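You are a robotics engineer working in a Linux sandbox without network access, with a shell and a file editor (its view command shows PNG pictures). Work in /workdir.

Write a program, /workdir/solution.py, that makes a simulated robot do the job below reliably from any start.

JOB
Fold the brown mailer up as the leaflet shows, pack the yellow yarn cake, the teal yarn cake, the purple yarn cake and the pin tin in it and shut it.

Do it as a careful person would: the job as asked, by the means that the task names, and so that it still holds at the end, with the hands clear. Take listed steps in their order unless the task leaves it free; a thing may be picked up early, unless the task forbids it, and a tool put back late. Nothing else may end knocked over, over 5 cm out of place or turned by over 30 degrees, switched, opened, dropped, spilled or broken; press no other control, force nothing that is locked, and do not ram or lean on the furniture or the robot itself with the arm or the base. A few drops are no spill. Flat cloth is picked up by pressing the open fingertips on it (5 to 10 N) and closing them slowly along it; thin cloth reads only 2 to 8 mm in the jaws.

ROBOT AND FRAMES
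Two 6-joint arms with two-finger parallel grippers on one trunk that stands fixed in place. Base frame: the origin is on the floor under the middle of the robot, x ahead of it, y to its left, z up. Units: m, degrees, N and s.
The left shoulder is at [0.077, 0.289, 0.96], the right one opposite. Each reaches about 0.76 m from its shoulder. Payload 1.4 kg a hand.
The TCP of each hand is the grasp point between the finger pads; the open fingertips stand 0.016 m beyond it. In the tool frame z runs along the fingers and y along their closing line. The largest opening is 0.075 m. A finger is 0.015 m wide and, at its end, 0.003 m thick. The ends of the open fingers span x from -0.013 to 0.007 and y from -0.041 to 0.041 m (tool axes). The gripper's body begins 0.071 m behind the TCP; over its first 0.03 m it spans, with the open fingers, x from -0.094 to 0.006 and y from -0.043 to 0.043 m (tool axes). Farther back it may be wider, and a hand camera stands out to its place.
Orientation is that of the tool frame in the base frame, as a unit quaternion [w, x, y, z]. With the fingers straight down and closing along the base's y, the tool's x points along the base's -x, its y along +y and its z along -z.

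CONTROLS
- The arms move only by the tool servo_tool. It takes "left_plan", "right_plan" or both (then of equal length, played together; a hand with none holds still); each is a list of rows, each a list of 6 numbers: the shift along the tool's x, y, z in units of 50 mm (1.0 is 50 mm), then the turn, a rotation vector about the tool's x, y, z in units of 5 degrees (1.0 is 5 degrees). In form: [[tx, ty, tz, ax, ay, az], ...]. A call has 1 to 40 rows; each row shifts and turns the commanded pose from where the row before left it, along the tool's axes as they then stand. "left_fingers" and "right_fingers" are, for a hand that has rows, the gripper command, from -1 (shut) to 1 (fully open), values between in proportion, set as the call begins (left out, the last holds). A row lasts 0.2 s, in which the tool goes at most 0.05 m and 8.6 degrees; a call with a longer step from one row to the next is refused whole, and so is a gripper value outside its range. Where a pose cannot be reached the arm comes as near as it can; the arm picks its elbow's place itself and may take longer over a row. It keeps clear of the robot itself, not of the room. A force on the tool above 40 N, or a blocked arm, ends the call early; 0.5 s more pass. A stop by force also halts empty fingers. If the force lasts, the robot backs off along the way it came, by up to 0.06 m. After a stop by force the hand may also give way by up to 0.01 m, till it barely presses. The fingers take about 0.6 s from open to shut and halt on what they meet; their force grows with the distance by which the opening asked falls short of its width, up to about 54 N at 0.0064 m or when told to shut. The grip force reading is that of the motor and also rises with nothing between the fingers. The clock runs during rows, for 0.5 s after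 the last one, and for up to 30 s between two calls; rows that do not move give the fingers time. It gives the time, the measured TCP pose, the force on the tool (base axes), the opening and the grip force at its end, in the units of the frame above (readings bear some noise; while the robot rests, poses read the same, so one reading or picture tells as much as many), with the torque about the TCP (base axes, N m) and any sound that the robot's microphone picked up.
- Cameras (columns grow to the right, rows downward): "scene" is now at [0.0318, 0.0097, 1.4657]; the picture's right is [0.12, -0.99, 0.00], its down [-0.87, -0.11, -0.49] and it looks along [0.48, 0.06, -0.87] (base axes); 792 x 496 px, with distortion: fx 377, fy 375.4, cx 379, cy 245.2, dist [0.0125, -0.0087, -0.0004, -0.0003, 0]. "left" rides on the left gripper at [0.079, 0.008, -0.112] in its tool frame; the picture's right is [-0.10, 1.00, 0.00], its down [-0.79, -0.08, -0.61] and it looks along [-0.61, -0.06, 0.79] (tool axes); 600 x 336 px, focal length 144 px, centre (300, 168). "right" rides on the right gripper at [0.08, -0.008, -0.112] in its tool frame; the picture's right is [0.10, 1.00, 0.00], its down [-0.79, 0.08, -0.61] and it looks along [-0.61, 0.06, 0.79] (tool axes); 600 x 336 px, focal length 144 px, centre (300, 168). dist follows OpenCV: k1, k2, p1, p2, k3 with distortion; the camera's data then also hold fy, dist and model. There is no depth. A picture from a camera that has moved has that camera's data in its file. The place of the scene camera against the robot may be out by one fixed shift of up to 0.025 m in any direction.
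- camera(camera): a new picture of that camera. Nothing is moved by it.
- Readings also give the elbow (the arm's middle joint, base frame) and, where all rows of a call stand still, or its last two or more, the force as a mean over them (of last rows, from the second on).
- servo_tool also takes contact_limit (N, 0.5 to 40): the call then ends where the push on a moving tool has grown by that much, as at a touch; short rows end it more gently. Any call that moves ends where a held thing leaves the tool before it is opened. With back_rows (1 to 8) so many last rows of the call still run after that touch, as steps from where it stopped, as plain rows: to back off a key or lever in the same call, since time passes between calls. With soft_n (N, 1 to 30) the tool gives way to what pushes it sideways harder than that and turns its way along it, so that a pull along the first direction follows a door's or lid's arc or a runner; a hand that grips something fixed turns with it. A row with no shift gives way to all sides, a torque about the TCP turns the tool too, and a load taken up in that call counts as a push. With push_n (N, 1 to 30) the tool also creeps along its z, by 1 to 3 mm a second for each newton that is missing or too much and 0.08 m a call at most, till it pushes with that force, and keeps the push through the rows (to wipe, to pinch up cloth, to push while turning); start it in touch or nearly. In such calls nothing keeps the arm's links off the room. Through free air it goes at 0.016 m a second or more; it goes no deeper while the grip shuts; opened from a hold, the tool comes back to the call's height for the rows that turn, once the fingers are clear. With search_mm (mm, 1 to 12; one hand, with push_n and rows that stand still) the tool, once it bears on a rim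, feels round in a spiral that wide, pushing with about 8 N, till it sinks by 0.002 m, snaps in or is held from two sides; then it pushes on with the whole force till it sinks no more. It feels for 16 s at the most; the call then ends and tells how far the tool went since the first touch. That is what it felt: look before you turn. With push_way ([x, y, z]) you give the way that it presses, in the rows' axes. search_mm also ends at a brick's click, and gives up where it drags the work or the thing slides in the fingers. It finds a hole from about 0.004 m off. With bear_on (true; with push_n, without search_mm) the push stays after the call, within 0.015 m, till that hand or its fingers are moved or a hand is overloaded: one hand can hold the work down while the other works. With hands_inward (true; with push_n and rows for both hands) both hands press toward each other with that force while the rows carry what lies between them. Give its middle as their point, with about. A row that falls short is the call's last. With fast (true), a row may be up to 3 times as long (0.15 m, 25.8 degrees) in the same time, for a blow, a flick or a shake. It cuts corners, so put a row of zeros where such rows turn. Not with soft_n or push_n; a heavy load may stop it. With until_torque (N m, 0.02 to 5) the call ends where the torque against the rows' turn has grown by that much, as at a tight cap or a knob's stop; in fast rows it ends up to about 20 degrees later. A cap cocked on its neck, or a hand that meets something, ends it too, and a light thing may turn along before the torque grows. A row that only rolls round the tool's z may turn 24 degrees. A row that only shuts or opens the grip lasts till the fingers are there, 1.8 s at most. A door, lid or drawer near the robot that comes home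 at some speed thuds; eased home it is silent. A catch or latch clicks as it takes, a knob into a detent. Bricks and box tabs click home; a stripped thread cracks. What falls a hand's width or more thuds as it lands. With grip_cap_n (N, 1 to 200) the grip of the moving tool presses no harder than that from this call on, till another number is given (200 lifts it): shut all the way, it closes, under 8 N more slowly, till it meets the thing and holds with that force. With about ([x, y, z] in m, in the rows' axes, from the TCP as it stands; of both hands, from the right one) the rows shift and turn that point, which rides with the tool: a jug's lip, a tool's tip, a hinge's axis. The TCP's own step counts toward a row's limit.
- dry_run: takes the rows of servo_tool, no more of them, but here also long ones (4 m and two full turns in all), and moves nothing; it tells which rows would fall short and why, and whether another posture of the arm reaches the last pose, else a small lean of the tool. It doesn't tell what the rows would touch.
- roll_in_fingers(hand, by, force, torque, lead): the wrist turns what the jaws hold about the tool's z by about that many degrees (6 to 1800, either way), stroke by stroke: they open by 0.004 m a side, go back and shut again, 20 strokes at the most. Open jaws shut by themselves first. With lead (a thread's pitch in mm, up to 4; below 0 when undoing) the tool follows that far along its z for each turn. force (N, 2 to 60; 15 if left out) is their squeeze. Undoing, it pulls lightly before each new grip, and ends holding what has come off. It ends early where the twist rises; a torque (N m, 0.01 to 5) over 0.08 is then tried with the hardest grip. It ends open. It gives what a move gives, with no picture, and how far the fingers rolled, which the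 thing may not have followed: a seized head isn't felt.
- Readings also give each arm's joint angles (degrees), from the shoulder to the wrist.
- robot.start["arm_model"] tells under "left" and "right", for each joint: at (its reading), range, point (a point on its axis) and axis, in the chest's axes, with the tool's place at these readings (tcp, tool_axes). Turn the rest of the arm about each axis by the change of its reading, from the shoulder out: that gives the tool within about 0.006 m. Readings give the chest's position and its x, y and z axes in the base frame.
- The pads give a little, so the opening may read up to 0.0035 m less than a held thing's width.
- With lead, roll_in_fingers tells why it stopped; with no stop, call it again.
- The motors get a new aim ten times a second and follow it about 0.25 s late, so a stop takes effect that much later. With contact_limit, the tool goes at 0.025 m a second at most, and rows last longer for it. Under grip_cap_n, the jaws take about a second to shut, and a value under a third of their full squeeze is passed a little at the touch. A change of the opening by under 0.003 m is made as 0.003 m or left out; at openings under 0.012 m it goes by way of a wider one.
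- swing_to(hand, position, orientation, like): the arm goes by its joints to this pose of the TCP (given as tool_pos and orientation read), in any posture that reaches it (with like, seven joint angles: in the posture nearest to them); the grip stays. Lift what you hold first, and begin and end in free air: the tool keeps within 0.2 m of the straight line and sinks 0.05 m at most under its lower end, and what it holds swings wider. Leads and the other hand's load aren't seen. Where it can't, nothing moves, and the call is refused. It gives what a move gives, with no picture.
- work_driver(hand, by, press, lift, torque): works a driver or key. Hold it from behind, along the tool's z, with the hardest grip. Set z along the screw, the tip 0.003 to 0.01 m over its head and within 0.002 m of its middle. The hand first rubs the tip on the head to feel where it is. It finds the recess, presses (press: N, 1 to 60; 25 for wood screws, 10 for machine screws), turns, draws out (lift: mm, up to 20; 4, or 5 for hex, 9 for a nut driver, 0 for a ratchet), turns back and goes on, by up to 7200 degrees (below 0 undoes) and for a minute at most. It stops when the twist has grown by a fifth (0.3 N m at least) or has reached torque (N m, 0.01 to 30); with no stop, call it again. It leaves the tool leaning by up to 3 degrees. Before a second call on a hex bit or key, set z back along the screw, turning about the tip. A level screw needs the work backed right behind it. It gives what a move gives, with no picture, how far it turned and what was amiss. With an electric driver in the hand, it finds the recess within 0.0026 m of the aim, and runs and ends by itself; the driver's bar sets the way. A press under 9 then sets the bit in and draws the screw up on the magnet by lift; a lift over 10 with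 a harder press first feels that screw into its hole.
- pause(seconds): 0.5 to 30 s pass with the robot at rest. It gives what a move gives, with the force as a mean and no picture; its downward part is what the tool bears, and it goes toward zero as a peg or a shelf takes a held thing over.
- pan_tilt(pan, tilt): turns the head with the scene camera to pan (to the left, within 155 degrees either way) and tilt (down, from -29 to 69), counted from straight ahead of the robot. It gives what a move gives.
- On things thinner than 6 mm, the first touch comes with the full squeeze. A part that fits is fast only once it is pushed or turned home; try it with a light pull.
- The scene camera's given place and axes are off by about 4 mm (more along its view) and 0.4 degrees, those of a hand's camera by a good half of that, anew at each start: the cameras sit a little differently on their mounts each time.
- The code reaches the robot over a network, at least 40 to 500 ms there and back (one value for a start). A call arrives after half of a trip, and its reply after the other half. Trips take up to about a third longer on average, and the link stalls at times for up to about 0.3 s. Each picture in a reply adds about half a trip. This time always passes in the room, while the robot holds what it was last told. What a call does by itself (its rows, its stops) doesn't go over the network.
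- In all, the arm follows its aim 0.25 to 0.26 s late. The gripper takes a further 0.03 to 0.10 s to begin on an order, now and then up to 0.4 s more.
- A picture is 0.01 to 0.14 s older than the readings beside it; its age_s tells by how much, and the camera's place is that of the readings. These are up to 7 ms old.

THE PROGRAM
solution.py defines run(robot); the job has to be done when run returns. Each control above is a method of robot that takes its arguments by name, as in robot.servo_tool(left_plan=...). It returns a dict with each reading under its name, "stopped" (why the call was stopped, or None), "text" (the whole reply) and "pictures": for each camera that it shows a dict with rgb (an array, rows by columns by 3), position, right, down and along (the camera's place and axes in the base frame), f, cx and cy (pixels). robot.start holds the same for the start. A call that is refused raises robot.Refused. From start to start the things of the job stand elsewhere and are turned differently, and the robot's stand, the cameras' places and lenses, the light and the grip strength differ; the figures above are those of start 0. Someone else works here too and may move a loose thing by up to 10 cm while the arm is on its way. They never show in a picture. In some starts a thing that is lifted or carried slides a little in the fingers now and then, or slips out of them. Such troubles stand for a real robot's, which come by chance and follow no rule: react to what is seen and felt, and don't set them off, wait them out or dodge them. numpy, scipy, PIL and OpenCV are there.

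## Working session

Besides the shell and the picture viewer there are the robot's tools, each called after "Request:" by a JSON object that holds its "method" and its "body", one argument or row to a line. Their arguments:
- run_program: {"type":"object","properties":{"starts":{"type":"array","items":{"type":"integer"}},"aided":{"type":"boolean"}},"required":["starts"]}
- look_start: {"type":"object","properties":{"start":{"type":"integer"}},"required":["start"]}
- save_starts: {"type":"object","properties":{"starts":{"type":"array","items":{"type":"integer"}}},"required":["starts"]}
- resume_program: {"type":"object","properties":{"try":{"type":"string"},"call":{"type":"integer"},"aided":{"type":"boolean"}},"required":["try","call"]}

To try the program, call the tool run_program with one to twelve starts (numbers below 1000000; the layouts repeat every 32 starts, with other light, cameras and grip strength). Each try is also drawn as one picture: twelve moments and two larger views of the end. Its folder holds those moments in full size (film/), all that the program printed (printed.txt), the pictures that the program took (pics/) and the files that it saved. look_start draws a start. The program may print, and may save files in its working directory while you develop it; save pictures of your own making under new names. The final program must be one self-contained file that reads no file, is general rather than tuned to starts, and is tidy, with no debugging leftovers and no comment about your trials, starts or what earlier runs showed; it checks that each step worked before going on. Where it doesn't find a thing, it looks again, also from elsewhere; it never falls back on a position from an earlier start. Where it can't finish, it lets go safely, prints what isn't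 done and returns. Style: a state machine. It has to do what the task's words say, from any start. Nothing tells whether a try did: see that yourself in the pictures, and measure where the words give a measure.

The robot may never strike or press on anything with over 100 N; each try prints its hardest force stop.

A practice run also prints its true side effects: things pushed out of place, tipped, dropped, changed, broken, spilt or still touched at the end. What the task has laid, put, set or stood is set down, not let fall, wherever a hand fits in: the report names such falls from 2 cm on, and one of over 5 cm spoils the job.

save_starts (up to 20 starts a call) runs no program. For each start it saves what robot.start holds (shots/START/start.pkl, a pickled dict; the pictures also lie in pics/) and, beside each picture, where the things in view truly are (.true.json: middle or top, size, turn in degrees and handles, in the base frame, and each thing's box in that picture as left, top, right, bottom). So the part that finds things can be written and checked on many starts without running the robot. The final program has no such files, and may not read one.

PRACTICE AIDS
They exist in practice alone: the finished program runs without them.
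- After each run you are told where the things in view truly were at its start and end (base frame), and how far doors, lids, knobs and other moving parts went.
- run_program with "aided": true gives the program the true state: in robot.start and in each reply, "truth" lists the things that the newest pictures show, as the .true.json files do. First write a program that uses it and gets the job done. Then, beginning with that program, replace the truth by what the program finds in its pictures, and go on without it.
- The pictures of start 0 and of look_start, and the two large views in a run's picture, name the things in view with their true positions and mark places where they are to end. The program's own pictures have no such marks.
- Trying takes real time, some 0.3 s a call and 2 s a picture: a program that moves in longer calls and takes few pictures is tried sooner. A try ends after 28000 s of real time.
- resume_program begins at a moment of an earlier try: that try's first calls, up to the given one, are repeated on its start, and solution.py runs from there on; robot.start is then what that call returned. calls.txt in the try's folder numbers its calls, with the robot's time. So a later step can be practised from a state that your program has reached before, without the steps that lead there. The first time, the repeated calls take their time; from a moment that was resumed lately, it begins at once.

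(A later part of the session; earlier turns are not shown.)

```bash
cd /workdir; cat src/a_base.py; cat src/b_worlds.py
```

```text
"""Fold the brown mailer as its leaflet shows, pack three yarn cakes and the pin tin, shut it.

Lengths are in millimetres and angles in degrees unless a name says otherwise.  The box frame
has its origin on the table under the middle of the mailer's floor, x towards the lid, y to the left.
"""
import itertools
import re

import cv2
import numpy as np
from scipy.spatial.transform import Rotation

HANDS = ("left", "right")
SIDE = {"left": 1, "right": -1}
OTHER = {"left": "right", "right": "left"}
RAD = np.pi / 180
UP = np.array([0.0, 0.0, 1.0])
DOWN = np.diag([-1.0, 1.0, -1.0])


class Failure(Exception):
    """A step did not work and could not be made good."""


# ---------------------------------------------------------------- geometry

def vec(*values):
    return np.array(values, float)


def unit(v):
    return np.asarray(v, float) / np.linalg.norm(v)


def turn(rotvec):
    """Rotation matrix of a rotation vector in degrees."""
    return cv2.Rodrigues(np.asarray(rotvec, float) * RAD)[0]


def rotvec(matrix):
    return Rotation.from_matrix(matrix).as_rotvec() / RAD


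def rx(angle):
    return turn((angle, 0, 0))


def ry(angle):
    return turn((0, angle, 0))


def rz(angle):
    return turn((0, 0, angle))


def wrap(angle):
    return (angle + 180) % 360 - 180


def blend(a, b, share):
    """The pose that lies this share of the way from pose a to pose b."""
    return a[0] + (b[0] - a[0]) * share, a[1] @ turn(rotvec(a[1].T @ b[1]) * share)


# ---------------------------------------------------------------- arm kinematics

JOINT_POINTS = vec((60, 300, 960), (80, 300, 960), (80, 300, 1224), (325, 300, 1284),
                   (399, 300, 1323.5), (434.3, 300, 1284), (565.3, 300, 1240))
JOINT_ZERO = vec(0, 0, 90, 0, 90, 0)
JOINT_LOW = vec(-145, -85, 30, -84, 8, -114)
JOINT_HIGH = vec(170, 115, 172, 84, 172, 114)
JOINT_AXES = {s: vec((0, 0, -s), (0, 1, 0), (0, 1, 0), (0, 1, 0), (0, 0, s), (-s, 0, 0)) for s in (1, -1)}
LINK_WAYS = np.array([unit(JOINT_POINTS[j + 1] - JOINT_POINTS[j]) for j in (1, 2, 3)])
EXACT_ARM = np.zeros(15)
TIP = vec(0, 0, 16)  # the end of the shut fingers in the tool frame


def chain(hand, joints, errors=EXACT_ARM):
    """Tool place, tool axes, joint places and joint axes.

    errors holds the joints' offsets (6), the mount's shift and turn (6) and the links' stretch (3).
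    """
    points = JOINT_POINTS.copy()
    points[2:5] += np.cumsum(LINK_WAYS * errors[12:15, None], axis=0)
    points[5:] += points[4] - JOINT_POINTS[4]
    points[:, 1] *= SIDE[hand]
    axes = JOINT_AXES[SIDE[hand]]
    angles = joints + errors[:6] - JOINT_ZERO
    frame = turn(errors[9:12])
    shift = points[0] - frame @ points[0] + errors[6:9]
    places, ways = np.empty((6, 3)), np.empty((6, 3))
    for j in range(6):
        places[j], ways[j] = frame @ points[j] + shift, frame @ axes[j]
        frame = frame @ turn(axes[j] * angles[j])
        shift = places[j] - frame @ points[j]
    return frame @ points[6] + shift, frame @ vec((0, 0, 1), (0, 1, 0), (-1, 0, 0)), places, ways


def jacobian(point, places, ways):
    """Shift (mm) and turn (degrees) of a point on the tool for a degree of each joint."""
    return np.vstack([np.cross(ways, point - places).T * RAD, ways.T])


def solve_arm(hand, pose, seed=None, errors=EXACT_ARM):
    """Joint angles for a pose of the fingertips, and by how much they miss it (the place counts most)."""
    place, axes = pose
    if seed is None:
        bearing = np.arctan2(SIDE[hand] * place[1] - 300, place[0] - 60) / RAD
        seed = vec(-bearing, 45, 90, 45, 90, 0)
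    joints, weight = seed.copy(), vec(1, 1, 1, 0.7, 0.7, 0.7)
    for _ in range(40):
        at, frame, places, ways = chain(hand, joints, errors)
        at = at + frame @ TIP
        miss = np.r_[place - at, rotvec(axes @ frame.T)] * weight
        slope = jacobian(at, places, ways) * weight[:, None]
        pull = slope.T @ miss
        slope[:, ((joints <= JOINT_LOW) & (pull < 0)) | ((joints >= JOINT_HIGH) & (pull > 0))] = 0
        step = np.linalg.solve(slope.T @ slope + (0.002 + 0.02 * np.linalg.norm(miss)) * np.eye(6), slope.T @ miss)
        if np.abs(step).max() < 0.003:
            break
        joints = np.clip(joints + step * min(1, 12 / np.abs(step).max()), JOINT_LOW, JOINT_HIGH)
    return joints, np.linalg.norm(miss)


# ---------------------------------------------------------------- the mailer

CARD = 3.0


def build_panels():
    """Each panel of the flat blank: its parent, its crease (point and axis) and its outline."""
    def whole(half):
        return half + [(x, -y) for x, y in half[::-1]]

    table = {
        "floor": (None, (0, 0), (0, 1), whole([(-54, 98.2), (54, 98.2)])),
        "front": ("floor", (-54, 0), (0, 1),
                  whole([(-97.5, 2), (-100, 7.5), (-106.5, 10.5), (-106.5, 95), (-54, 95)])),
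        "back": ("floor", (54, 0), (0, -1), whole([(54, 95), (107, 95)])),
        "lid": ("back", (107, 0), (0, -1), whole([(107, 87.2), (211.5, 87.2)])),
        "tuck": ("lid", (211.5, 0), (0, -1), whole([(211.5, 82), (238, 82), (248, 79.3), (255.3, 72), (258, 62)])),
    }
    ear = [(57, 95), (57, 140), (61, 144), (90, 144), (102.5, 122), (105, 95)]
    tabbed = [(51.5, 158.1), (48.5, 208.5), (38, 208.5), (37, 212), (19, 212), (18, 208.5)]
    wing = [(109, 87.2), (111, 97), (120, 109), (135, 122), (155, 131), (191, 131), (205, 87.2)]
    for hand, s in SIDE.items():
        for name, parent, crease, outline in (
                ("outer", "floor", 98.2, [(-54, 98.2), (-54, 151.3), (54, 151.3), (54, 98.2)]),
                ("rim", hand + " outer", 151.3, [(-51.5, 151.3), (-51.5, 158.1), (51.5, 158.1), (51.5, 151.3)]),
                ("inner", hand + " rim", 158.1, tabbed + [(-x, y) for x, y in tabbed[::-1]]),
                ("front ear", "front", 95, [(-x, y) for x, y in ear]),
                ("back ear", "back", 95, ear),
                ("wing", "lid", 87.2, wing)):
            table[f"{hand} {name}"] = (parent, (0, s * crease), (s, 0), [(x, s * y) for x, y in outline])
    return {name: (parent, vec(*point, CARD / 2), vec(*axis, 0), vec(*outline))
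            for name, (parent, point, axis, outline) in table.items()}


PANELS = build_panels()
CREASES = [name for name in PANELS if name != "floor"]


def panel_frames(angles):
    """For each panel, the turn and shift that take it from the flat blank to its folded place."""
    frames = {"floor": (np.eye(3), np.zeros(3))}
    for name in CREASES:
        parent, point, axis, _ = PANELS[name]
        frame, shift = frames[parent]
        fold = frame @ turn(axis * angles.get(name, 0))
        frames[name] = fold, shift + frame @ point - fold @ point
    return frames


def on_panel(angles, name, x, y, z=CARD / 2):
    """Where a point of the flat blank lies in the box frame when the creases stand at these angles."""
    frame, shift = panel_frames(angles)[name]
    return frame @ vec(x, y, z) + shift


# ---------------------------------------------------------------- finding things

RADIUS = 21.0
THINGS = {  # height, and hue against the table's: log(red / green), log(green / blue)
    "pin tin": (20, (0.03, 0.08)),
    "purple yarn cake": (28, (0.66, -0.73)),
    "yellow yarn cake": (28, (0.25, 1.42)),
    "teal yarn cake": (28, (-1.1, -0.07)),
}
BROWN = (0.16, 0.24)


class Plan:
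    """A view flattened onto a level plane (rows along x, columns along y), its colours set against the table's."""

    def __init__(self, view, pose, height, centre, half, cell):
        xs, ys = (middle + np.arange(-span, span + 0.1, cell) for middle, span in zip(centre, half))
        self.cell = cell
        self.points = np.stack(np.meshgrid(xs, ys, [height], indexing="ij"), -1)[:, :, 0]
        self.pixels = view.project(self.points, pose)
        self.seen = view.inside(self.pixels, 1) & ((self.points - pose[0]) @ pose[1][:, 2] > 20)
        shade = np.log((sample(view.rgb, self.pixels) + 4) / (table_colour(view, pose, height) + 4))
        self.hue, self.light = shade[..., :2] - shade[..., 1:], shade[..., 1]

    def like(self, hue, tolerance, darkest=-9):
        return self.seen & (np.linalg.norm(self.hue - hue, axis=-1) < tolerance) & (self.light > darkest)

    def brown(self):
        return self.like(BROWN, 0.12, -1.3)

    def bare(self):
        return self.like((0, 0), 0.07, -0.8)


def match_mailer(view, belief, centre, half, yaws):
    """The place and yaw at which the mailer, folded as it is believed to be, best covers what is brown."""
    pose, size = belief.camera(view), 380
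    plan = Plan(view, pose, belief["table"][0], centre, np.add(half, size), 4)
    evidence = plan.brown().astype(np.float32) - plan.bare()
    pose = belief.camera_on_box(view)
    model = Plan(view, pose, 0, (0, 0), (size, size), 4)
    outline = sample(draw_mailer(view, pose, panel_frames(belief.angles()), 1), model.pixels) * model.seen
    pattern = (2.0 * outline - cv2.dilate(outline, np.ones((11, 11)))).astype(np.float32)
    best = []
    for yaw in yaws:
        turned = cv2.warpAffine(pattern, cv2.getRotationMatrix2D((size / 4, size / 4), yaw, 1), pattern.shape)
        _, score, _, (column, row) = cv2.minMaxLoc(cv2.matchTemplate(evidence, turned, cv2.TM_CCORR))
        best.append((score, *plan.points[row + size // 4, column + size // 4, :2], yaw))
    return vec(*max(best)[1:])


def centroid(points):
    """The middle and the area of the convex hull of these pixels."""
    moments = cv2.moments(cv2.convexHull(points.astype(np.float32)))
    area = max(moments["m00"], 1e-6)
    return vec(moments["m10"], moments["m01"]) / area, area


def find_yarn(pose, plan, allowed, height, hue):
    """Where a yarn cake stands: its blob of colour is matched with the outline of a cylinder."""
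    mask = cv2.medianBlur((plan.like(hue, 0.5 * np.linalg.norm(hue)) & allowed).astype(np.uint8), 3)
    count, labels, stats, _ = cv2.connectedComponentsWithStats(cv2.dilate(mask, np.ones((3, 3))))
    if count < 2:
        return None
    blob = (labels == 1 + stats[1:, cv2.CC_STAT_AREA].argmax()) & (mask > 0)
    middle, area = centroid(plan.points[blob][:, :2])
    around = np.array([(*rz(angle)[:2, 0] * (RADIUS - 1), z) for angle in range(0, 360, 15) for z in (2, height - 1)])
    level = plan.points[0, 0, 2]
    foot = vec(*middle, level - height)
    for _ in range(3):
        rays = foot + around - pose[0]
        modelled, full = centroid((pose[0] + rays * (level - pose[0][2]) / rays[:, 2:])[:, :2])
        foot[:2] += middle - modelled
    return foot[:2] if 0.6 < area / full < 1.6 else None


def find_tin(plan, allowed, hue):
    """Where the tin stands: its lid is a pale disc with dark lettering and a darker ring all round it."""
    light = cv2.GaussianBlur(plan.light, (0, 0), 1 / plan.cell)

    def ring(image, radius):
        return np.array([np.roll(image, np.round(rz(angle)[:2, 0] * radius / plan.cell).astype(int), (0, 1))
                         for angle in np.arange(0, 360, 22.5)])

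    lid = ring(light, 16)
    steps = np.minimum(lid - np.min([ring(light, radius) for radius in (20, 22, 24)], axis=0), 0.4)
    ringed = np.percentile(steps, 7, axis=0) + (np.percentile(steps, 20, axis=0) + steps.mean(0)) / 2
    lettered = np.clip(np.median(lid, axis=0) - cv2.blur(light, (14 // plan.cell + 1,) * 2), -0.1, 0.12)
    uneven = np.minimum(np.ptp(np.percentile(lid, (20, 80), axis=0), axis=0), 0.2) / 2
    crowded = 0.3 * ring(~plan.like((0, 0), 0.25, -1.2), 32).mean(0)
    pale = ring(plan.like(hue, 0.25, -0.8), 16).mean(0) > 0.8
    score = np.where(allowed & pale, ringed + lettered - uneven - crowded, 0)
    near = np.linalg.norm(plan.points - plan.points.reshape(-1, 3)[score.argmax()], axis=-1) < 6
    weight = np.maximum(score - 0.8 * score.max(), 0) * near
    return np.average(plan.points[near][:, :2], axis=0, weights=weight[near]) if score.max() > 0.19 else None


def find_thing(view, belief, site, name, centre=(450, 0), half=(300, 600)):
    """The foot of a thing that stands on the table within this window, or None."""
    (height, hue), pose, table = THINGS[name], belief.camera(view), belief["table"][0]
    plan = Plan(view, pose, table + height, centre[:2], half, 2 if half[0] > 150 else 1)
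    allowed = (site.inland(plan.points) > -15) & (site.off_leaflet(plan.points) > -5)
    place = find_tin(plan, allowed, hue) if name == "pin tin" else find_yarn(pose, plan, allowed, height, hue)
    return None if place is None else vec(*place, table)


def find_table(view, belief):
    """How far the table reaches towards the robot (x) and to the right (y); beyond lies a darker, grained floor."""
    plan = Plan(view, belief.camera(view), belief["table"][0], (400, -50), (260, 550), 2)
    grain = cv2.blur(np.abs(plan.light - cv2.blur(plan.light, (5, 5))), (5, 5))
    top = (plan.bare() & (grain < 0.02)).astype(float) - (~plan.brown() & ((grain > 0.03) | (plan.light < -1)))
    xs, ys = plan.points[:, 0, 0], plan.points[0, :, 1]

    def edge(profile, places):
        rise = np.convolve(profile, np.r_[np.ones(12), -np.ones(12)], "valid")
        return places[rise.argmax() + 12]

    front = edge(top[xs < 400][:, np.abs(ys - 100) < 350].mean(1), xs)
    return front, edge(top[(xs > front) & (xs < front + 120)][:, ys < -200].mean(0), ys)


def find_leaflet(view, belief):
    """The near right corner of the leaflet's stand and its yaw, from the large brown drawing in that corner."""
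    plan = Plan(view, belief.camera(view), belief["table"][0], (680, 250), (220, 350), 2)
    mailer = draw_mailer(view, belief.camera_on_box(view), panel_frames(belief.angles()), 1)
    mask = plan.like((0.22, 0.32), 0.22, -1.8) & (sample(cv2.dilate(mailer, np.ones((7, 7))), plan.pixels) == 0)
    count, labels, stats, _ = cv2.connectedComponentsWithStats(cv2.medianBlur(mask.astype(np.uint8), 5))
    wide = [i for i in range(1, count) if stats[i, cv2.CC_STAT_AREA] * plan.cell ** 2 > 7500]
    if not wide:
        return None
    drawing = min((plan.points[labels == i] for i in wide), key=lambda points: points[:, :2].mean())
    yaws = np.arange(-25, 30, 0.5)
    depths = [drawing @ rz(yaw)[:, 0] for yaw in yaws]
    yaw = yaws[np.argmax([np.sum(np.clip(np.percentile(depth, 0.3) + 6 - depth, 0, 6)) for depth in depths])]
    local = drawing @ rz(yaw)
    near = np.percentile(local[:, 0], 0.3)
    right = np.percentile(local[local[:, 0] < near + 20, 1], 1)
    return rz(yaw) @ vec(near - 17, right - 22, belief["table"][0]), yaw
```

```bash
cd /workdir; cp -r src old/src_0910; cat dev/t36.py; cat dev/looks.py; cat dev/ov.py; cat runs/151_start440/log.txt | tail -50; ls runs | tail -15
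```

```text
exec(open('/workdir/dev/ov.py').read())
run=sys.argv[1];a,b=int(sys.argv[2]),int(sys.argv[3])
S=pickle.load(open(f'runs/{run}/states.pkl','rb'))
for c in range(a,b+1):
    if c not in S: continue
    r=rig_at(run,c)
    print(c,*[f"{h[0]}{r.tip(h)[0]} m{r.miss(h) if r.goal[h] else ''} ft{vec(*r.reading[h+'_ft_force']).round()} w{r.width(h):.1f} q{np.round(r.joints(h))} c-q{r.command[h]-r.read_joints(h)} way{r.way[h]}" for h in HANDS if r.tip(h)[0][2]<935])
exec(open('/workdir/dev/ov.py').read())
import re,functools
@functools.lru_cache(2)
def snaps(run): return pickle.load(open(f'/workdir/runs/{run}/states.pkl','rb'))
def rig_from(run,call):
    n,T,ang,d,b=pickle.loads(snaps(run)[call]);f=Fake();f.start=d['reading'];rig=Rig(f);rig.__dict__.update(d);rig.belief.__dict__.update(b);return rig
def cases(run):
    L=open(f'runs/{run}/log.txt').read().split('\n');S=snaps(run)
    cams=[int(l.split()[0]) for l in open(f'runs/{run}/calls.txt') if l.split()[-1]=='camera']
    pics=sorted([p for p in glob.glob(f'runs/{run}/pics/*.png') if not os.path.basename(p).startswith('000')],key=lambda p:int(os.path.basename(p).split('_')[0]))
    if len(cams)!=len(pics): print(run,'mismatch',len(cams),len(pics));return []
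    pic=dict(zip(cams,pics));st='';on=False;E=[];first=False
    for l in L:
        if '>>' in l: st=l.split('>> ')[1];on=on or not ('find' in st or 'gauge' in st);first=True
        m=re.match(r'\s+\[(\d+)\] box\[(.*?)\] e\[(.*?)\]',l)
        if not(m and on): continue
        n=int(m[1])
        if n-1 not in S or n not in pic or n not in S: continue
        r=rig_from(run,n-1);held=[h for h in HANDS if r.push[h].any()];g=({},);sp=10
        h='left' if 'left' in st else 'right'
        if held:
            sp=2
            if 'ears' in st or 'raise the' in st: g=({'front':87},)
            elif 'roll the right' in st: g=({'back':78,'left back ear':90},)
        elif first:
            first=False
            if "lid's edge" in st: g=({'right wing':15},);sp=2.5
            elif 'front edge' in st: g=[{'front':a} for a in (25,0)]
            elif 'edge' in st: g=({h+' inner':19},);sp=2.5
            elif 'back wall' in st: g=[{'back':a} for a in (75,50,25,0)]
            elif 'front wall' in st: g=[{'front':a} for a in (80,50,25)]
            elif 'ears' in st: g=[{h+' back ear':a} for a in (82,40,0)]
            elif 'raise the' in st: g=[{h+' outer':a} for a in (47,20,0)]
            elif 'roll' in st:
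                sq={"front","back",*(f"{h} {name}" for name in ("front ear","back ear","outer","rim","inner"))}
                g=[dict.fromkeys(sq-r.locked,90),rolled(h,60,100),rolled(h,48,24)];sp=6
            elif 'wing' in st: g=[{h+' wing':a} for a in (91,60,20)]
            elif 'tuck flap' in st: g=[{'lid':0,'tuck':a} for a in (62,35,5)]
            elif 'tuck the' in st or 'shut' in st: continue
        elif 'tuck' in st or 'shut' in st: continue
        T=pickle.loads(S[n])[1]['brown mailer']
        E.append(dict(run=run,n=n,st=st,pic=pic[n],g=tuple(g),sp=sp,held=bool(held),truth=vec(T['centre'][0]*1000,T['centre'][1]*1000,wrap(T['yaw']+90)),tilt=T['tilt'],e=np.array(m[3].split(),float)))
    med=np.median([e['e'] for e in E],0)
    for e in E: e['truth']=e['truth']+med;e['e']=e['e']-med
    return E
def redo(c,off=(0,0,0)):
    r=rig_from(c['run'],c['n']-1);v=view_at(r,c['pic']);r.belief.state[WHERE['box']]+=off
    globals()['glances']=lambda rig:iter([v])
    try: _look(r,*c['g'],spread=c['sp'])
    except Failure: return r,v,vec(99,99,99)
    e=r.belief['box']-c['truth'];e[2]=wrap(e[2]);return r,v,e
RUNS=['112_start96','112_start109','112_start111','112_start100','122_start128','122_start132','122_start149','122_start159','103_start65','103_start70']
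def allcases():
    if os.path.exists('dev/cases.pkl'): return pickle.load(open('dev/cases.pkl','rb'))
    C=[c for run in RUNS for c in cases(run)];pickle.dump(C,open('dev/cases.pkl','wb'));return C
exec(open('/workdir/dev/ck.py').read())
import json
from PIL import Image
def load_view(path):
    d=json.load(open(path[:-4]+'.json'));d['rgb']=np.array(Image.open(path).convert('RGB'));return d
class Fake:
    start=None;Refused=Exception
def rig_at(run,call):
    f=Fake();b=[];return resume(f,b,run,call)
def view_at(rig,path):
    name=path[:-4].split('_')[-1];v=View(name,load_view(path))
    if name in HANDS: v.read_tool,v.joints=rig.read_tool(name),rig.joints(name)
    return v
def topdown(v,pose,S=0.25,z=720,X=(900,100),Y=(750,-650)):
    xs,ys=np.meshgrid(np.arange(X[0],X[1],-1/S),np.arange(Y[0],Y[1],-1/S),indexing='ij')
    uv=v.project(np.stack([xs,ys,0*xs+z],-1),pose).astype(np.float32)
    return cv2.remap(v.rgb,uv[...,0],uv[...,1],cv2.INTER_LINEAR).astype(np.uint8)
  [330] box[400. -13.   0.] e[-3.9 -4.6  0.4] front:86/87 Rw:18/15
  [343] box[404. -11.   0.] e[-4.3 -3.6  0.1] Lo:46/46 Li:20/21 Rw:18/18 front:?/76
  [344] box[404. -11.   0.] e[-4.1 -3.6  0.1]
[344] t699 >> raise the right wall
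  [352] box[406. -10.   0.] e[-3.2 -4.5  0.3] front:86/87 Lbe:88/88
  [365] box[407. -10.   0.] e[-3.9 -4.2  0.2] Ro:50/50 Ri:22/22 front:?/76
  [366] box[407. -10.   0.] e[-4.  -4.1  0.2]
  [366] tow [403.  -14.1   0.2] [390. -20.   0.]
  [381] box[399. -13.   0.] e[-4.7 -4.3  0.3]
[381] t776 >> roll the right wall over
  [389] box[398. -13.   1.] e[-4.4 -3.9  0.5] front:80/76 back:81/78 Lbe:90/90
   ![408] None ['heard: click, click']
  [419] box[389. -17.   2.] e[-3.8 -4.4  0.6] Lo:44/45 Ro:90/90 Rr:92/85 Ri:87/90 Rfe:89/90 Rbe:90/90 front:?/91 back:?/88 Lbe:?/87
  [420] box[389. -17.   2.] e[-3.7 -4.5  0.6] Rr:92/90 lid:?/-6
  [420] tow [385.3 -21.5   2.6] [403. -20.   0.]
  [435] box[404. -14.   0.] e[-3.4 -3.9  0.5]
[435] t878 >> roll the left wall over
  [443] box[404. -12.   0.] e[-4.  -4.8  0.6] front:90/90 back:91/90
   ![461] None ['heard: click, click']
  [472] box[399.  -6.   0.] e[-4.  -4.6 -0.2] Lo:90/89 Lr:92/86 Lfe:90/90 Li:?/90 Lbe:?/90
  [473] box[399.  -6.   0.] e[-4.1 -4.3 -0.3] Lr:92/90
  [473] tow [394.9 -10.3  -0.3] [403. -20.   0.]
  [488] box[412. -24.   0.] e[-3.1 -3.7 -0.2]
[488] t982 >> pack the first thing
Could not pack the first thing: the fingers did not get down round the purple yarn cake
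  [501] box[412. -24.   0.] e[-3.2 -3.7 -0.2] Li:87/90
[502] t999 >> pack the first thing
  [510] took purple yarn cake left w40.9 at [468.2 350. ] e [-1.8 -5. ]
  [520] box[412. -24.   0.] e[-3.2 -3.7 -0.2]
   packed purple yarn cake [19. 60.] 0
  [521] box[412. -24.   0.] e[-3.1 -3.7 -0.2]
[521] t1029 >> pack the second thing
  [530] took pin tin left w41.2 at [541.9 232.5] e [-1.1 -4.5]
  [540] box[410. -24.   0.] e[-3.2 -3.9 -0.2]
   packed pin tin [ 1. 17.] 0
  [541] box[410. -24.   0.] e[-3.3 -3.9 -0.2]
[541] t1061 >> pack the third thing
  [553] took yellow yarn cake right w41.2 at [ 657.5 -213. ] e [-1.5 -4. ]
Could not pack the third thing: the fingers did not get down round the yellow yarn cake
  [569] box[410. -24.   0.] e[-3.2 -3.9 -0.2]
[570] t1102 >> pack the third thing
  [579] took yellow yarn cake right w40.9 at [ 631.6 -203.6] e [-1.4 -3.6]
  [591] box[386. 124.  -6.] e[-5.4 -2.9 -1. ] Rw:?/14
Could not pack the third thing: the yellow yarn cake did not come to stand in its place
  [593] box[386. 124.  -6.] e[-4.2 -3.5 -0.7]
   ![602] stopped in row 2 (right hand): the force on the tool passed its limit at 193 N (the readings are from after the stop); the commanded pose is now the measured one ['stopped in row 2 (right hand): the force on the tool passed its limit at 193 N (the readings are from after the stop); the commanded pose is now the measured on']
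Could not pack the third thing: stopped in row 2 (right hand): the force on the tool passed its limit at 193 N (the readings are from after the stop); the commanded pose is now the measured one
Could not pack the third thing: the mailer is not to be seen
Not done: pack the third thing; pack the fourth thing; fold the left wing; fold the right wing; fold the tuck flap; tuck the lid in; press the lid shut
END call 614
148_start227
148_start231
148_start238
148_start255
149_start227
150_start421
150_start426
150_start433
150_start434
150_start438
150_start440
151_start434
151_start438
151_start440
151_start442
```

```bash
cd /workdir; python3 dev/t36.py 151_start440 488 512; echo; python3 dev/t36.py 151_start440 541 590; sed -n '490,496p;560,566p' runs/151_start440/calls.txt
```

```text
488
491
492 l[468.9 344.2 797.6] m[-0.1  2.4  4.5] ft[-4. -1.  1.] w69.9 q[-11.  31. 105.  28.  70. -56.] c-q[-0.1  0.8 -1.4 -0.3 -1.3 -1.1] way[ 1.  1. -1. -1. -1. -1.]
493 l[468.9 344.2 797.6] m[-0.1  2.4  4.5] ft[-4. -1.  1.] w69.9 q[-11.  31. 105.  28.  70. -56.] c-q[-0.1  0.8 -1.4 -0.3 -1.3 -1.1] way[ 1.  1. -1. -1. -1. -1.]
494 l[468.4 347.9 728.9] m[ 2.  -0.2  3.2] ft[ 1. -0.  2.] w69.9 q[-11.  40. 109.  15.  70. -57.] c-q[-0.3  1.2  0.2 -0.3 -1.  -0.6] way[-0.9  1.   1.  -1.  -1.  -0.9]
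496 l[462.5 345.9 728.4] m[0. 0. 0.] ft[ 2.  2. -2.] w69.9 q[-11.  40. 109.  16.  70. -57.] c-q[-0.4 -1.8 -0.2  0.7 -1.1  0.1] way[-0.9 -1.   1.   1.  -1.   0.1]
497 l[457.3 344.2 726.1] m[5.2 1.7 2.3] ft[ 3.  1. -2.] w69.9 q[-11.  40. 110.  16.  70. -57.] c-q[-0.4 -1.6 -0.   0.8 -0.8  0.1] way[-0.9 -1.   1.   1.  -1.   0.1]
498 l[456.3 343.5 726.9] m[6.1 2.4 1.6] ft[-1.  0. -2.] w74.8 q[-11.  40. 110.  17.  70. -56.] c-q[-0.4 -1.2 -1.8  0.3 -0.2 -0. ] way[-1.  -0.8 -1.   0.9 -0.6  0.1]
499 l[457.9 358.8 796.9] m[-5.4 -2.1 -0.1] ft[-0. -0. -2.] w74.8 q[-13.  29. 107.  28.  70. -58.] c-q[-0.4 -1.8 -1.   1.9 -1.2 -0.9] way[-1. -1. -1.  1. -1. -1.]
500
501
502
505
506 l[470.8 343.9 795.5] m[-1.8  2.8  6.6] ft[-3. -1.  1.] w69.9 q[-11.  31. 105.  28.  70. -56.] c-q[-0.1  0.4 -1.4  0.2 -1.  -1. ] way[ 1.  1. -1. -1. -1. -1.]
507 l[470.8 343.9 795.5] m[-1.8  2.8  6.6] ft[-3. -1.  1.] w69.9 q[-11.  31. 105.  28.  70. -56.] c-q[-0.1  0.4 -1.4  0.2 -1.  -1. ] way[ 1.  1. -1. -1. -1. -1.]
508 l[470.8 347.  727.7] m[-0.3  0.6  4.4] ft[ 0. -0.  2.] w69.9 q[-11.  41. 108.  16.  70. -57.] c-q[-0.5  0.6  0.9 -0.6 -0.9 -0.4] way[-0.9  1.   1.  -1.  -1.  -0.9]
509 l[469.3 346.9 732.2] m[ 1.2  0.7 -0.1] ft[ 4.  1. -3.] w69.9 q[-11.  40. 108.  16.  70. -57.] c-q[-0.6 -2.2  1.1  0.5 -0.9  0.8] way[-1. -1.  1.  1. -1.  1.]
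510 l[472.1 346.9 732.2] m[-1.5  0.7 -0.1] ft[ 4.  2. -0.] w40.9 q[-11.  40. 108.  15.  70. -56.] c-q[-0.5 -1.6  0.4 -0.2 -0.9  0.5] way[-1. -1.  1. -1. -1.  1.]
511 l[426.9  23.6 800.9] m[-1.6  2.3  4.1] ft[-3.  3.  1.] w40.9 q[ 38.  29. 110.  10.  80. -57.] c-q[ 0.4  0.3 -0.6  1.   0.9  1. ] way[ 1.  1. -1.  1.  1.  1.]

541
547
548 r[ 662.3 -205.1  799.1] m[-4.5 -4.8  3.7] ft[-8. -0. -0.] w70.2 q[  6.  66.  43.  40.  70. -33.] c-q[-0.1  0.2  0.9  0.6 -1.2 -1.2] way[ 1.  1. -1.  1. -1. -1.]
549 r[ 662.3 -205.1  799.1] m[-4.5 -4.8  3.7] ft[-8. -0. -0.] w70.2 q[  6.  66.  43.  40.  70. -33.] c-q[-0.1  0.2  0.9  0.6 -1.2 -1.2] way[ 1.  1. -1.  1. -1. -1.]
550 r[ 656.6 -206.4  722.9] m[ 4.2 -3.3  9.9] ft[-1.  1.  4.] w69.9 q[  6.  72.  49.  29.  70. -33.] c-q[-0.7  1.3 -0.1 -0.1 -0.7 -0.9] way[-0.9  1.   1.  -1.  -0.9 -0.9]
552 r[ 660.8 -211.7  731. ] m[-0.   2.   1.8] ft[-7.  0.  1.] w70.2 q[  5.  71.  48.  30.  70. -33.] c-q[-0.9  1.2 -0.3  1.3  0.5 -1.1] way[-1.  1.  0.  1.  1. -1.]
553 r[ 659.4 -209.4  729.7] m[ 1.4 -0.3  3.1] ft[-1.  0. -0.] w41.2 q[  6.  72.  48.  30.  70. -33.] c-q[-0.3 -0.6  0.4  0.5 -0.7 -0.8] way[-0.5  0.   0.3  1.  -0.4 -1. ]
554 r[ 633.6 -203.   739.3] m[-0.3 -3.7  3.5] ft[ 7.  0. -1.] w41.5 q[  6.  63.  64.  22.  70. -32.] c-q[ 0.1 -2.9  1.3 -0.9  0.2  0.4] way[ 1.  -1.   1.  -1.   0.3  1. ]
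555 r[ 632.1 -203.4  728.5] m[ 1.2 -3.3  4.3] ft[1. 0. 5.] w41.5 q[  6.  64.  65.  21.  70. -32.] c-q[-0.6  1.5  1.3  0.2  0.8 -0.7] way[-0.7  1.   1.  -0.2  1.  -0.6]
556 r[ 633.4 -204.1  728.3] m[-0.1 -2.7  4.5] ft[ 6.  1. -3.] w59.4 q[  6.  64.  65.  21.  70. -32.] c-q[-0.7 -2.9  1.3 -0.9 -0.1 -1. ] way[-1.  -1.   1.  -1.   0.2 -1. ]
557 r[ 641.1 -203.1  795.3] m[-7.9 -3.7 -2.5] ft[ 0.  1. -1.] w59.4 q[  6.  58.  61.  29.  70. -32.] c-q[-0.8 -2.7 -0.5  2.  -1.  -1. ] way[-1.  -1.  -1.   1.  -0.8 -1. ]
559
560 r[ 634.3 -205.6  795.1] m[-1.4 -2.7  7. ] ft[-7. -1. -0.] w69.6 q[  9.  66.  41.  48.  83. -18.] c-q[ 0.2  0.   0.6  0.2 -0.7 -1.1] way[ 1.  1. -1.  1. -1. -1.]
561 r[ 634.3 -205.6  795.1] m[-1.4 -2.7  7. ] ft[-7. -1. -0.] w69.6 q[  9.  66.  41.  48.  83. -18.] c-q[ 0.2  0.   0.6  0.2 -0.7 -1.1] way[ 1.  1. -1.  1. -1. -1.]
562 r[ 632.7 -199.8  725.7] m[ 2.3 -2.   6.4] ft[-1. -0.  1.] w69.6 q[ 10.  71.  48.  36.  83. -18.] c-q[ 0.2  1.1  1.1 -1.1  0.6  0.7] way[ 1.   1.   1.  -1.   0.9  1. ]
564 r[ 646.9 -198.9  745.3] m[0. 0. 0.] ft[-2. -1. -0.] w69.6 q[ 10.  70.  46.  36.  83. -18.] c-q[-0.8 -2.3  0.3 -0.8 -0.2 -0.4] way[-1.  -1.  -1.  -1.   0.  -0.4]
565 r[ 657.7 -196.9  757.5] m[-10.8  -2.  -12.1] ft[-1. -0. -1.] w69.6 q[ 10.  70.  44.  36.  83. -18.] c-q[-0.4 -2.2  0.4 -0.9 -0.  -0.2] way[-1.  -1.  -1.  -1.   0.  -0.4]
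566 r[ 650.4 -198.1  748.5] m[-3.5 -0.8 -3.1] ft[4. 0. 1.] w74.5 q[ 10.  70.  45.  36.  83. -18.] c-q[-0.4 -1.2  1.6 -0.1 -0.   0.1] way[-1.  -0.4  1.  -0.1 -0.1  0.1]
567 r[ 633.9 -203.2  811. ] m[-1.5 -3.4  2.3] ft[ 6.  2. -1.] w74.5 q[  9.  60.  50.  41.  83. -18.] c-q[-0.7 -2.6  1.1  1.4 -0.8 -1.1] way[-1.  -1.   1.   1.  -0.9 -1. ]
568
569
570
573
574 r[ 631.4 -199.5  792.5] m[ 0.2 -2.5  9.6] ft[-7. -1. -1.] w69.6 q[ 10.  65.  44.  45.  83. -18.] c-q[ 0.2  1.1 -2.1  2.1 -0.7 -1. ] way[ 1.  1. -1.  1. -1. -1.]
575 r[ 631.4 -199.5  792.5] m[ 0.2 -2.5  9.6] ft[-7. -1. -1.] w69.6 q[ 10.  65.  44.  45.  83. -18.] c-q[ 0.2  1.1 -2.1  2.1 -0.7 -1. ] way[ 1.  1. -1.  1. -1. -1.]
576 r[ 634.7 -199.7  724.7] m[-0.2 -2.2  7.4] ft[0. 1. 2.] w69.6 q[ 10.  71.  47.  36.  83. -18.] c-q[-0.2  0.6  1.8 -1.  -0.5 -0.7] way[-0.1  1.   1.  -1.  -0.6 -0.9]
578 r[ 637.1 -201.2  735. ] m[-2.6 -0.7 -2.9] ft[-0.  0. -2.] w69.6 q[  9.  70.  48.  36.  83. -18.] c-q[-0.8 -3.  -0.4 -0.9  0.  -0.8] way[-1.  -1.  -0.8 -1.   0.1 -1. ]
579 r[ 635.6 -201.2  730.8] m[-1.1 -0.8  1.3] ft[ 4.  1. -0.] w40.9 q[ 10.  70.  48.  35.  83. -18.] c-q[-0.5 -2.2  0.7 -0.5 -0.  -0.8] way[-1.  -0.9  1.  -1.   0.1 -1. ]
580 r[424.9 -45.8 802.5] m[-1.8 -2.8  2.5] ft[-3. -3.  0.] w40.9 q[ 37.  26. 114.   8.  81. -53.] c-q[ 0.1  0.4 -0.6  0.9  0.4  0.5] way[ 1.  1. -1.  1.  1.  1.]
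582 r[423.2 -49.1 805.8] m[-0.1  0.5 -0.7] ft[ 1.  2. -1.] w40.9 q[ 37.  25. 115.   8.  81. -53.] c-q[-0.3 -2.1  0.  -1.  -0.6 -1.1] way[-0.7 -1.  -0.1 -1.  -0.8 -1. ]
583 r[445.  -31.4 763.6] m[-21.9 -17.2 -19.6] ft[ 0. -2.  7.] w40.9 q[ 37.  34. 117.  -8.  81. -53.] c-q[ 0.1  2.   2.4  2.2 -0.2 -0.5] way[ 0.5  1.   1.  -1.  -0.2 -0.4]
584 r[448.7 -29.9 762.9] m[-25.6 -13.7 -21.9] ft[-1. -4.  8.] w40.9 q[ 37.  34. 116.  -8.  82. -52.] c-q[1.  2.5 1.6 4.6 0.4 0.2] way[1.  1.  0.  1.  0.7 1. ]
585 r[447.1 -30.2 759.6] m[-23.9 -13.4 -18.6] ft[ 0. -3.  8.] w48.4 q[ 37.  35. 116.  -8.  82. -52.] c-q[ 0.9  1.9  2.5  4.2  0.4 -1.6] way[ 1.   1.   1.   1.   0.8 -1. ]
586 r[429.1 -38.4 802.9] m[-6.  -5.2 -1.9] ft[ 0. -1. -2.] w48.1 q[ 37.  27. 114.   6.  82. -53.] c-q[ 0.1 -2.  -0.9  2.4 -0.2 -1. ] way[ 0.4 -1.  -1.   1.  -0.1 -1. ]
587 r[396.6 -77.7 842.7] m[-3.5 -5.8 -1.7] ft[ 3.  2. -0.] w48.1 q[ 35.  13. 122.  13.  80. -55.] c-q[-0.8 -1.9  1.6  1.5 -0.8 -1.2] way[-1. -1.  1.  1. -1. -1.]
588
590
490 983.6 s dry_run
491 983.7 s dry_run
492 986.9 s servo_tool
493 987.0 s camera
494 989.6 s servo_tool
495 990.6 s servo_tool
496 991.5 s servo_tool
560 1089.4 s servo_tool
561 1089.4 s camera
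562 1092.2 s servo_tool
563 1093.4 s servo_tool
564 1094.4 s servo_tool
565 1095.8 s servo_tool
566 1097.1 s servo_tool
```

```bash
cd /workdir; cat dev/t10.py; for s in 434 438 442; do echo == $s; sed -n '/fold the left wing/,$p' runs/151_start$s/log.txt; done
```

```text
exec(open('/workdir/dev/ov.py').read())
run=sys.argv[1];a,b=int(sys.argv[2]),int(sys.argv[3])
S=pickle.load(open(f'runs/{run}/states.pkl','rb'))
for c in range(a,b+1):
    if c not in S: continue
    r=rig_at(run,c);o,F=r.belief.box()
    print(c,*[f"{h[0]}{F.T@(r.tip(h)[0]-o)} m{F.T@r.miss(h) if r.goal[h] else ''} F{F.T@r.push[h][:3]} ft{vec(*r.reading[h+'_ft_force'])} w{r.width(h):.1f} q{np.round(r.joints(h))}" for h in HANDS if r.tip(h)[0][2]<935])
== 434
[501] t1054 >> fold the left wing
  [534] box[410. -17.  -1.] e[-8.5 -0.6  0.3] Lw:85/86 lid:?/-0
Could not fold the left wing: the left wing stands at 86 degrees only
  [535] box[410. -17.  -1.] e[-8.5 -0.5  0.3]
[535] t1119 >> fold the left wing
  [573] box[413. -16.  -1.] e[-7.8 -1.3  0.2] Lw:89/90
  [574] box[413. -16.  -1.] e[-7.8 -1.2  0.2]
[574] t1191 >> fold the right wing
  [609] box[416. -16.  -1.] e[-8.5 -1.5  0.1] Rw:84/85
Could not fold the right wing: the right wing stands at 85 degrees only
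  [610] box[416. -16.  -1.] e[-8.5 -1.6  0.1]
  [610] tow [407.5 -17.6  -0.9] [396.3 -20.    0. ]
  [625] box[403. -18.   0.] e[-8.4 -1.1  0.2]
[625] t1288 >> fold the right wing
  [661] box[410. -21.   0.] e[-8.  -1.   0.3] Rw:90/91
  [662] box[410. -21.   0.] e[-7.9 -1.   0.3]
[662] t1356 >> fold the tuck flap
  [669] box[410. -19.   0.] e[-8.  -1.1  0.1] back:90/90 Ri:89/90
  [687] box[408. -19.   1.] e[-8.6 -0.6  0.2] tuck:63/63 Rr:90/90
  [690] close True lid:0.4/2 tuck:63.3/63
[690] t1426 >> tuck the lid in
  [691] box[408. -19.   1.] e[-8.7 -0.7  0.3] tuck:?/68
  [694] close True lid:0.4/2 tuck:63.3/63
  [695] box[408. -19.   1.] e[-8.7 -0.6  0.3] tuck:?/63
  [701] box[408. -18.   1.] e[-8.8 -1.   0.3]
   ![718] stopped in row 3 (left hand): the held thing left the tool; the commanded pose is now the measured one ['stopped in row 3 (left hand): the held thing left the tool; the commanded pose is now the measured one']
   lower 2:1 2:4 2:5 3:2 3:-5 2:-5
  [734] box[405. -14.   1.] e[-9.  -0.7 -0. ] lid:?/80 tuck:?/90
  [738] close True lid:91.5/89 tuck:88.0/90
[738] t1521 >> press the lid shut
The mailer is folded, packed and shut.
END call 738
== 438
[520] t1201 >> fold the left wing
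  [551] box[408. -16.   0.] e[-5.7  0.7  0.1] Lw:92/92
  [552] box[408. -16.   0.] e[-5.7  0.8  0.1]
[552] t1271 >> fold the right wing
  [585] box[409. -20.   0.] e[-4.9  1.3 -0.5] Rw:90/90
  [586] box[409. -20.   0.] e[-4.9  1.4 -0.5]
[586] t1343 >> fold the tuck flap
  [593] box[409. -20.   0.] e[-4.8  1.3 -0.4] back:90/90 Ri:90/90
  [611] box[411. -17.   0.] e[-5.9  0.2  0.4] tuck:63/63 Rr:89/90
  [614] close True lid:0.6/2 tuck:62.8/61
[614] t1419 >> tuck the lid in
  [615] box[411. -17.   0.] e[-5.9  0.3  0.4]
  [618] close True lid:0.6/2 tuck:62.8/61
  [619] box[411. -17.   0.] e[-5.9  0.3  0.4]
  [627] box[411. -15.   0.] e[-5.9  1.   0.5]
   lower 2:4 2:5 3:3 4:-2 2:-8 2:-1
  [657] box[411. -14.   1.] e[-5.9  0.4 -0.3] lid:?/72 tuck:?/103
  [660] close True lid:91.4/89 tuck:88.1/103
[660] t1523 >> press the lid shut
The mailer is folded, packed and shut.
END call 660
== 442
[553] t1109 >> fold the left wing
  [586] box[426. -16.   0.] e[-13.3  -0.3   0.1] Lw:86/88 lid:?/-0
  [587] box[426. -16.   0.] e[-12.2  -0.3  -0.3]
  [587] tow [413.8 -16.3  -0.3] [403. -20.   0.]
  [600] box[411. -21.   0.] e[-10.8  -0.9   0.3]
[600] t1200 >> fold the right wing
  [631] box[419. -24.   1.] e[-10.7  -0.4  -0.5] Rw:89/91
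  [632] box[419. -24.   1.] e[-10.5  -0.6  -0.5]
[632] t1261 >> fold the tuck flap
  [638] box[419. -22.   0.] e[-10.3  -0.8   0.4] front:90/90 Ri:89/90
  [655] box[419. -20.   1.] e[-10.9  -0.6   0.4] Rr:91/90 tuck:?/63
  [658] close True lid:0.6/2 tuck:62.5/61
[658] t1327 >> tuck the lid in
  [659] box[419. -20.   1.] e[-10.7  -0.6   0.3]
  [662] close True lid:0.6/2 tuck:62.5/61
  [663] box[419. -20.   1.] e[-10.5  -0.6   0.2]
  [671] box[419. -17.   1.] e[-10.8  -0.7   0.2] back:91/90 tuck:62/61
   ![688] stopped in row 2 (left hand): the held thing left the tool; the commanded pose is now the measured one ['stopped in row 2 (left hand): the held thing left the tool; the commanded pose is now the measured one']
   lower 2:2 2:4 2:5 3:1 3:-4 2:-3
  [704] box[414. -13.   2.] e[-10.8  -0.6  -0.4] Lw:89/88 lid:?/64 tuck:?/103
  [708] close True lid:91.5/89 tuck:88.0/90
[708] t1421 >> press the lid shut
The mailer is folded, packed and shut.
END call 708
```

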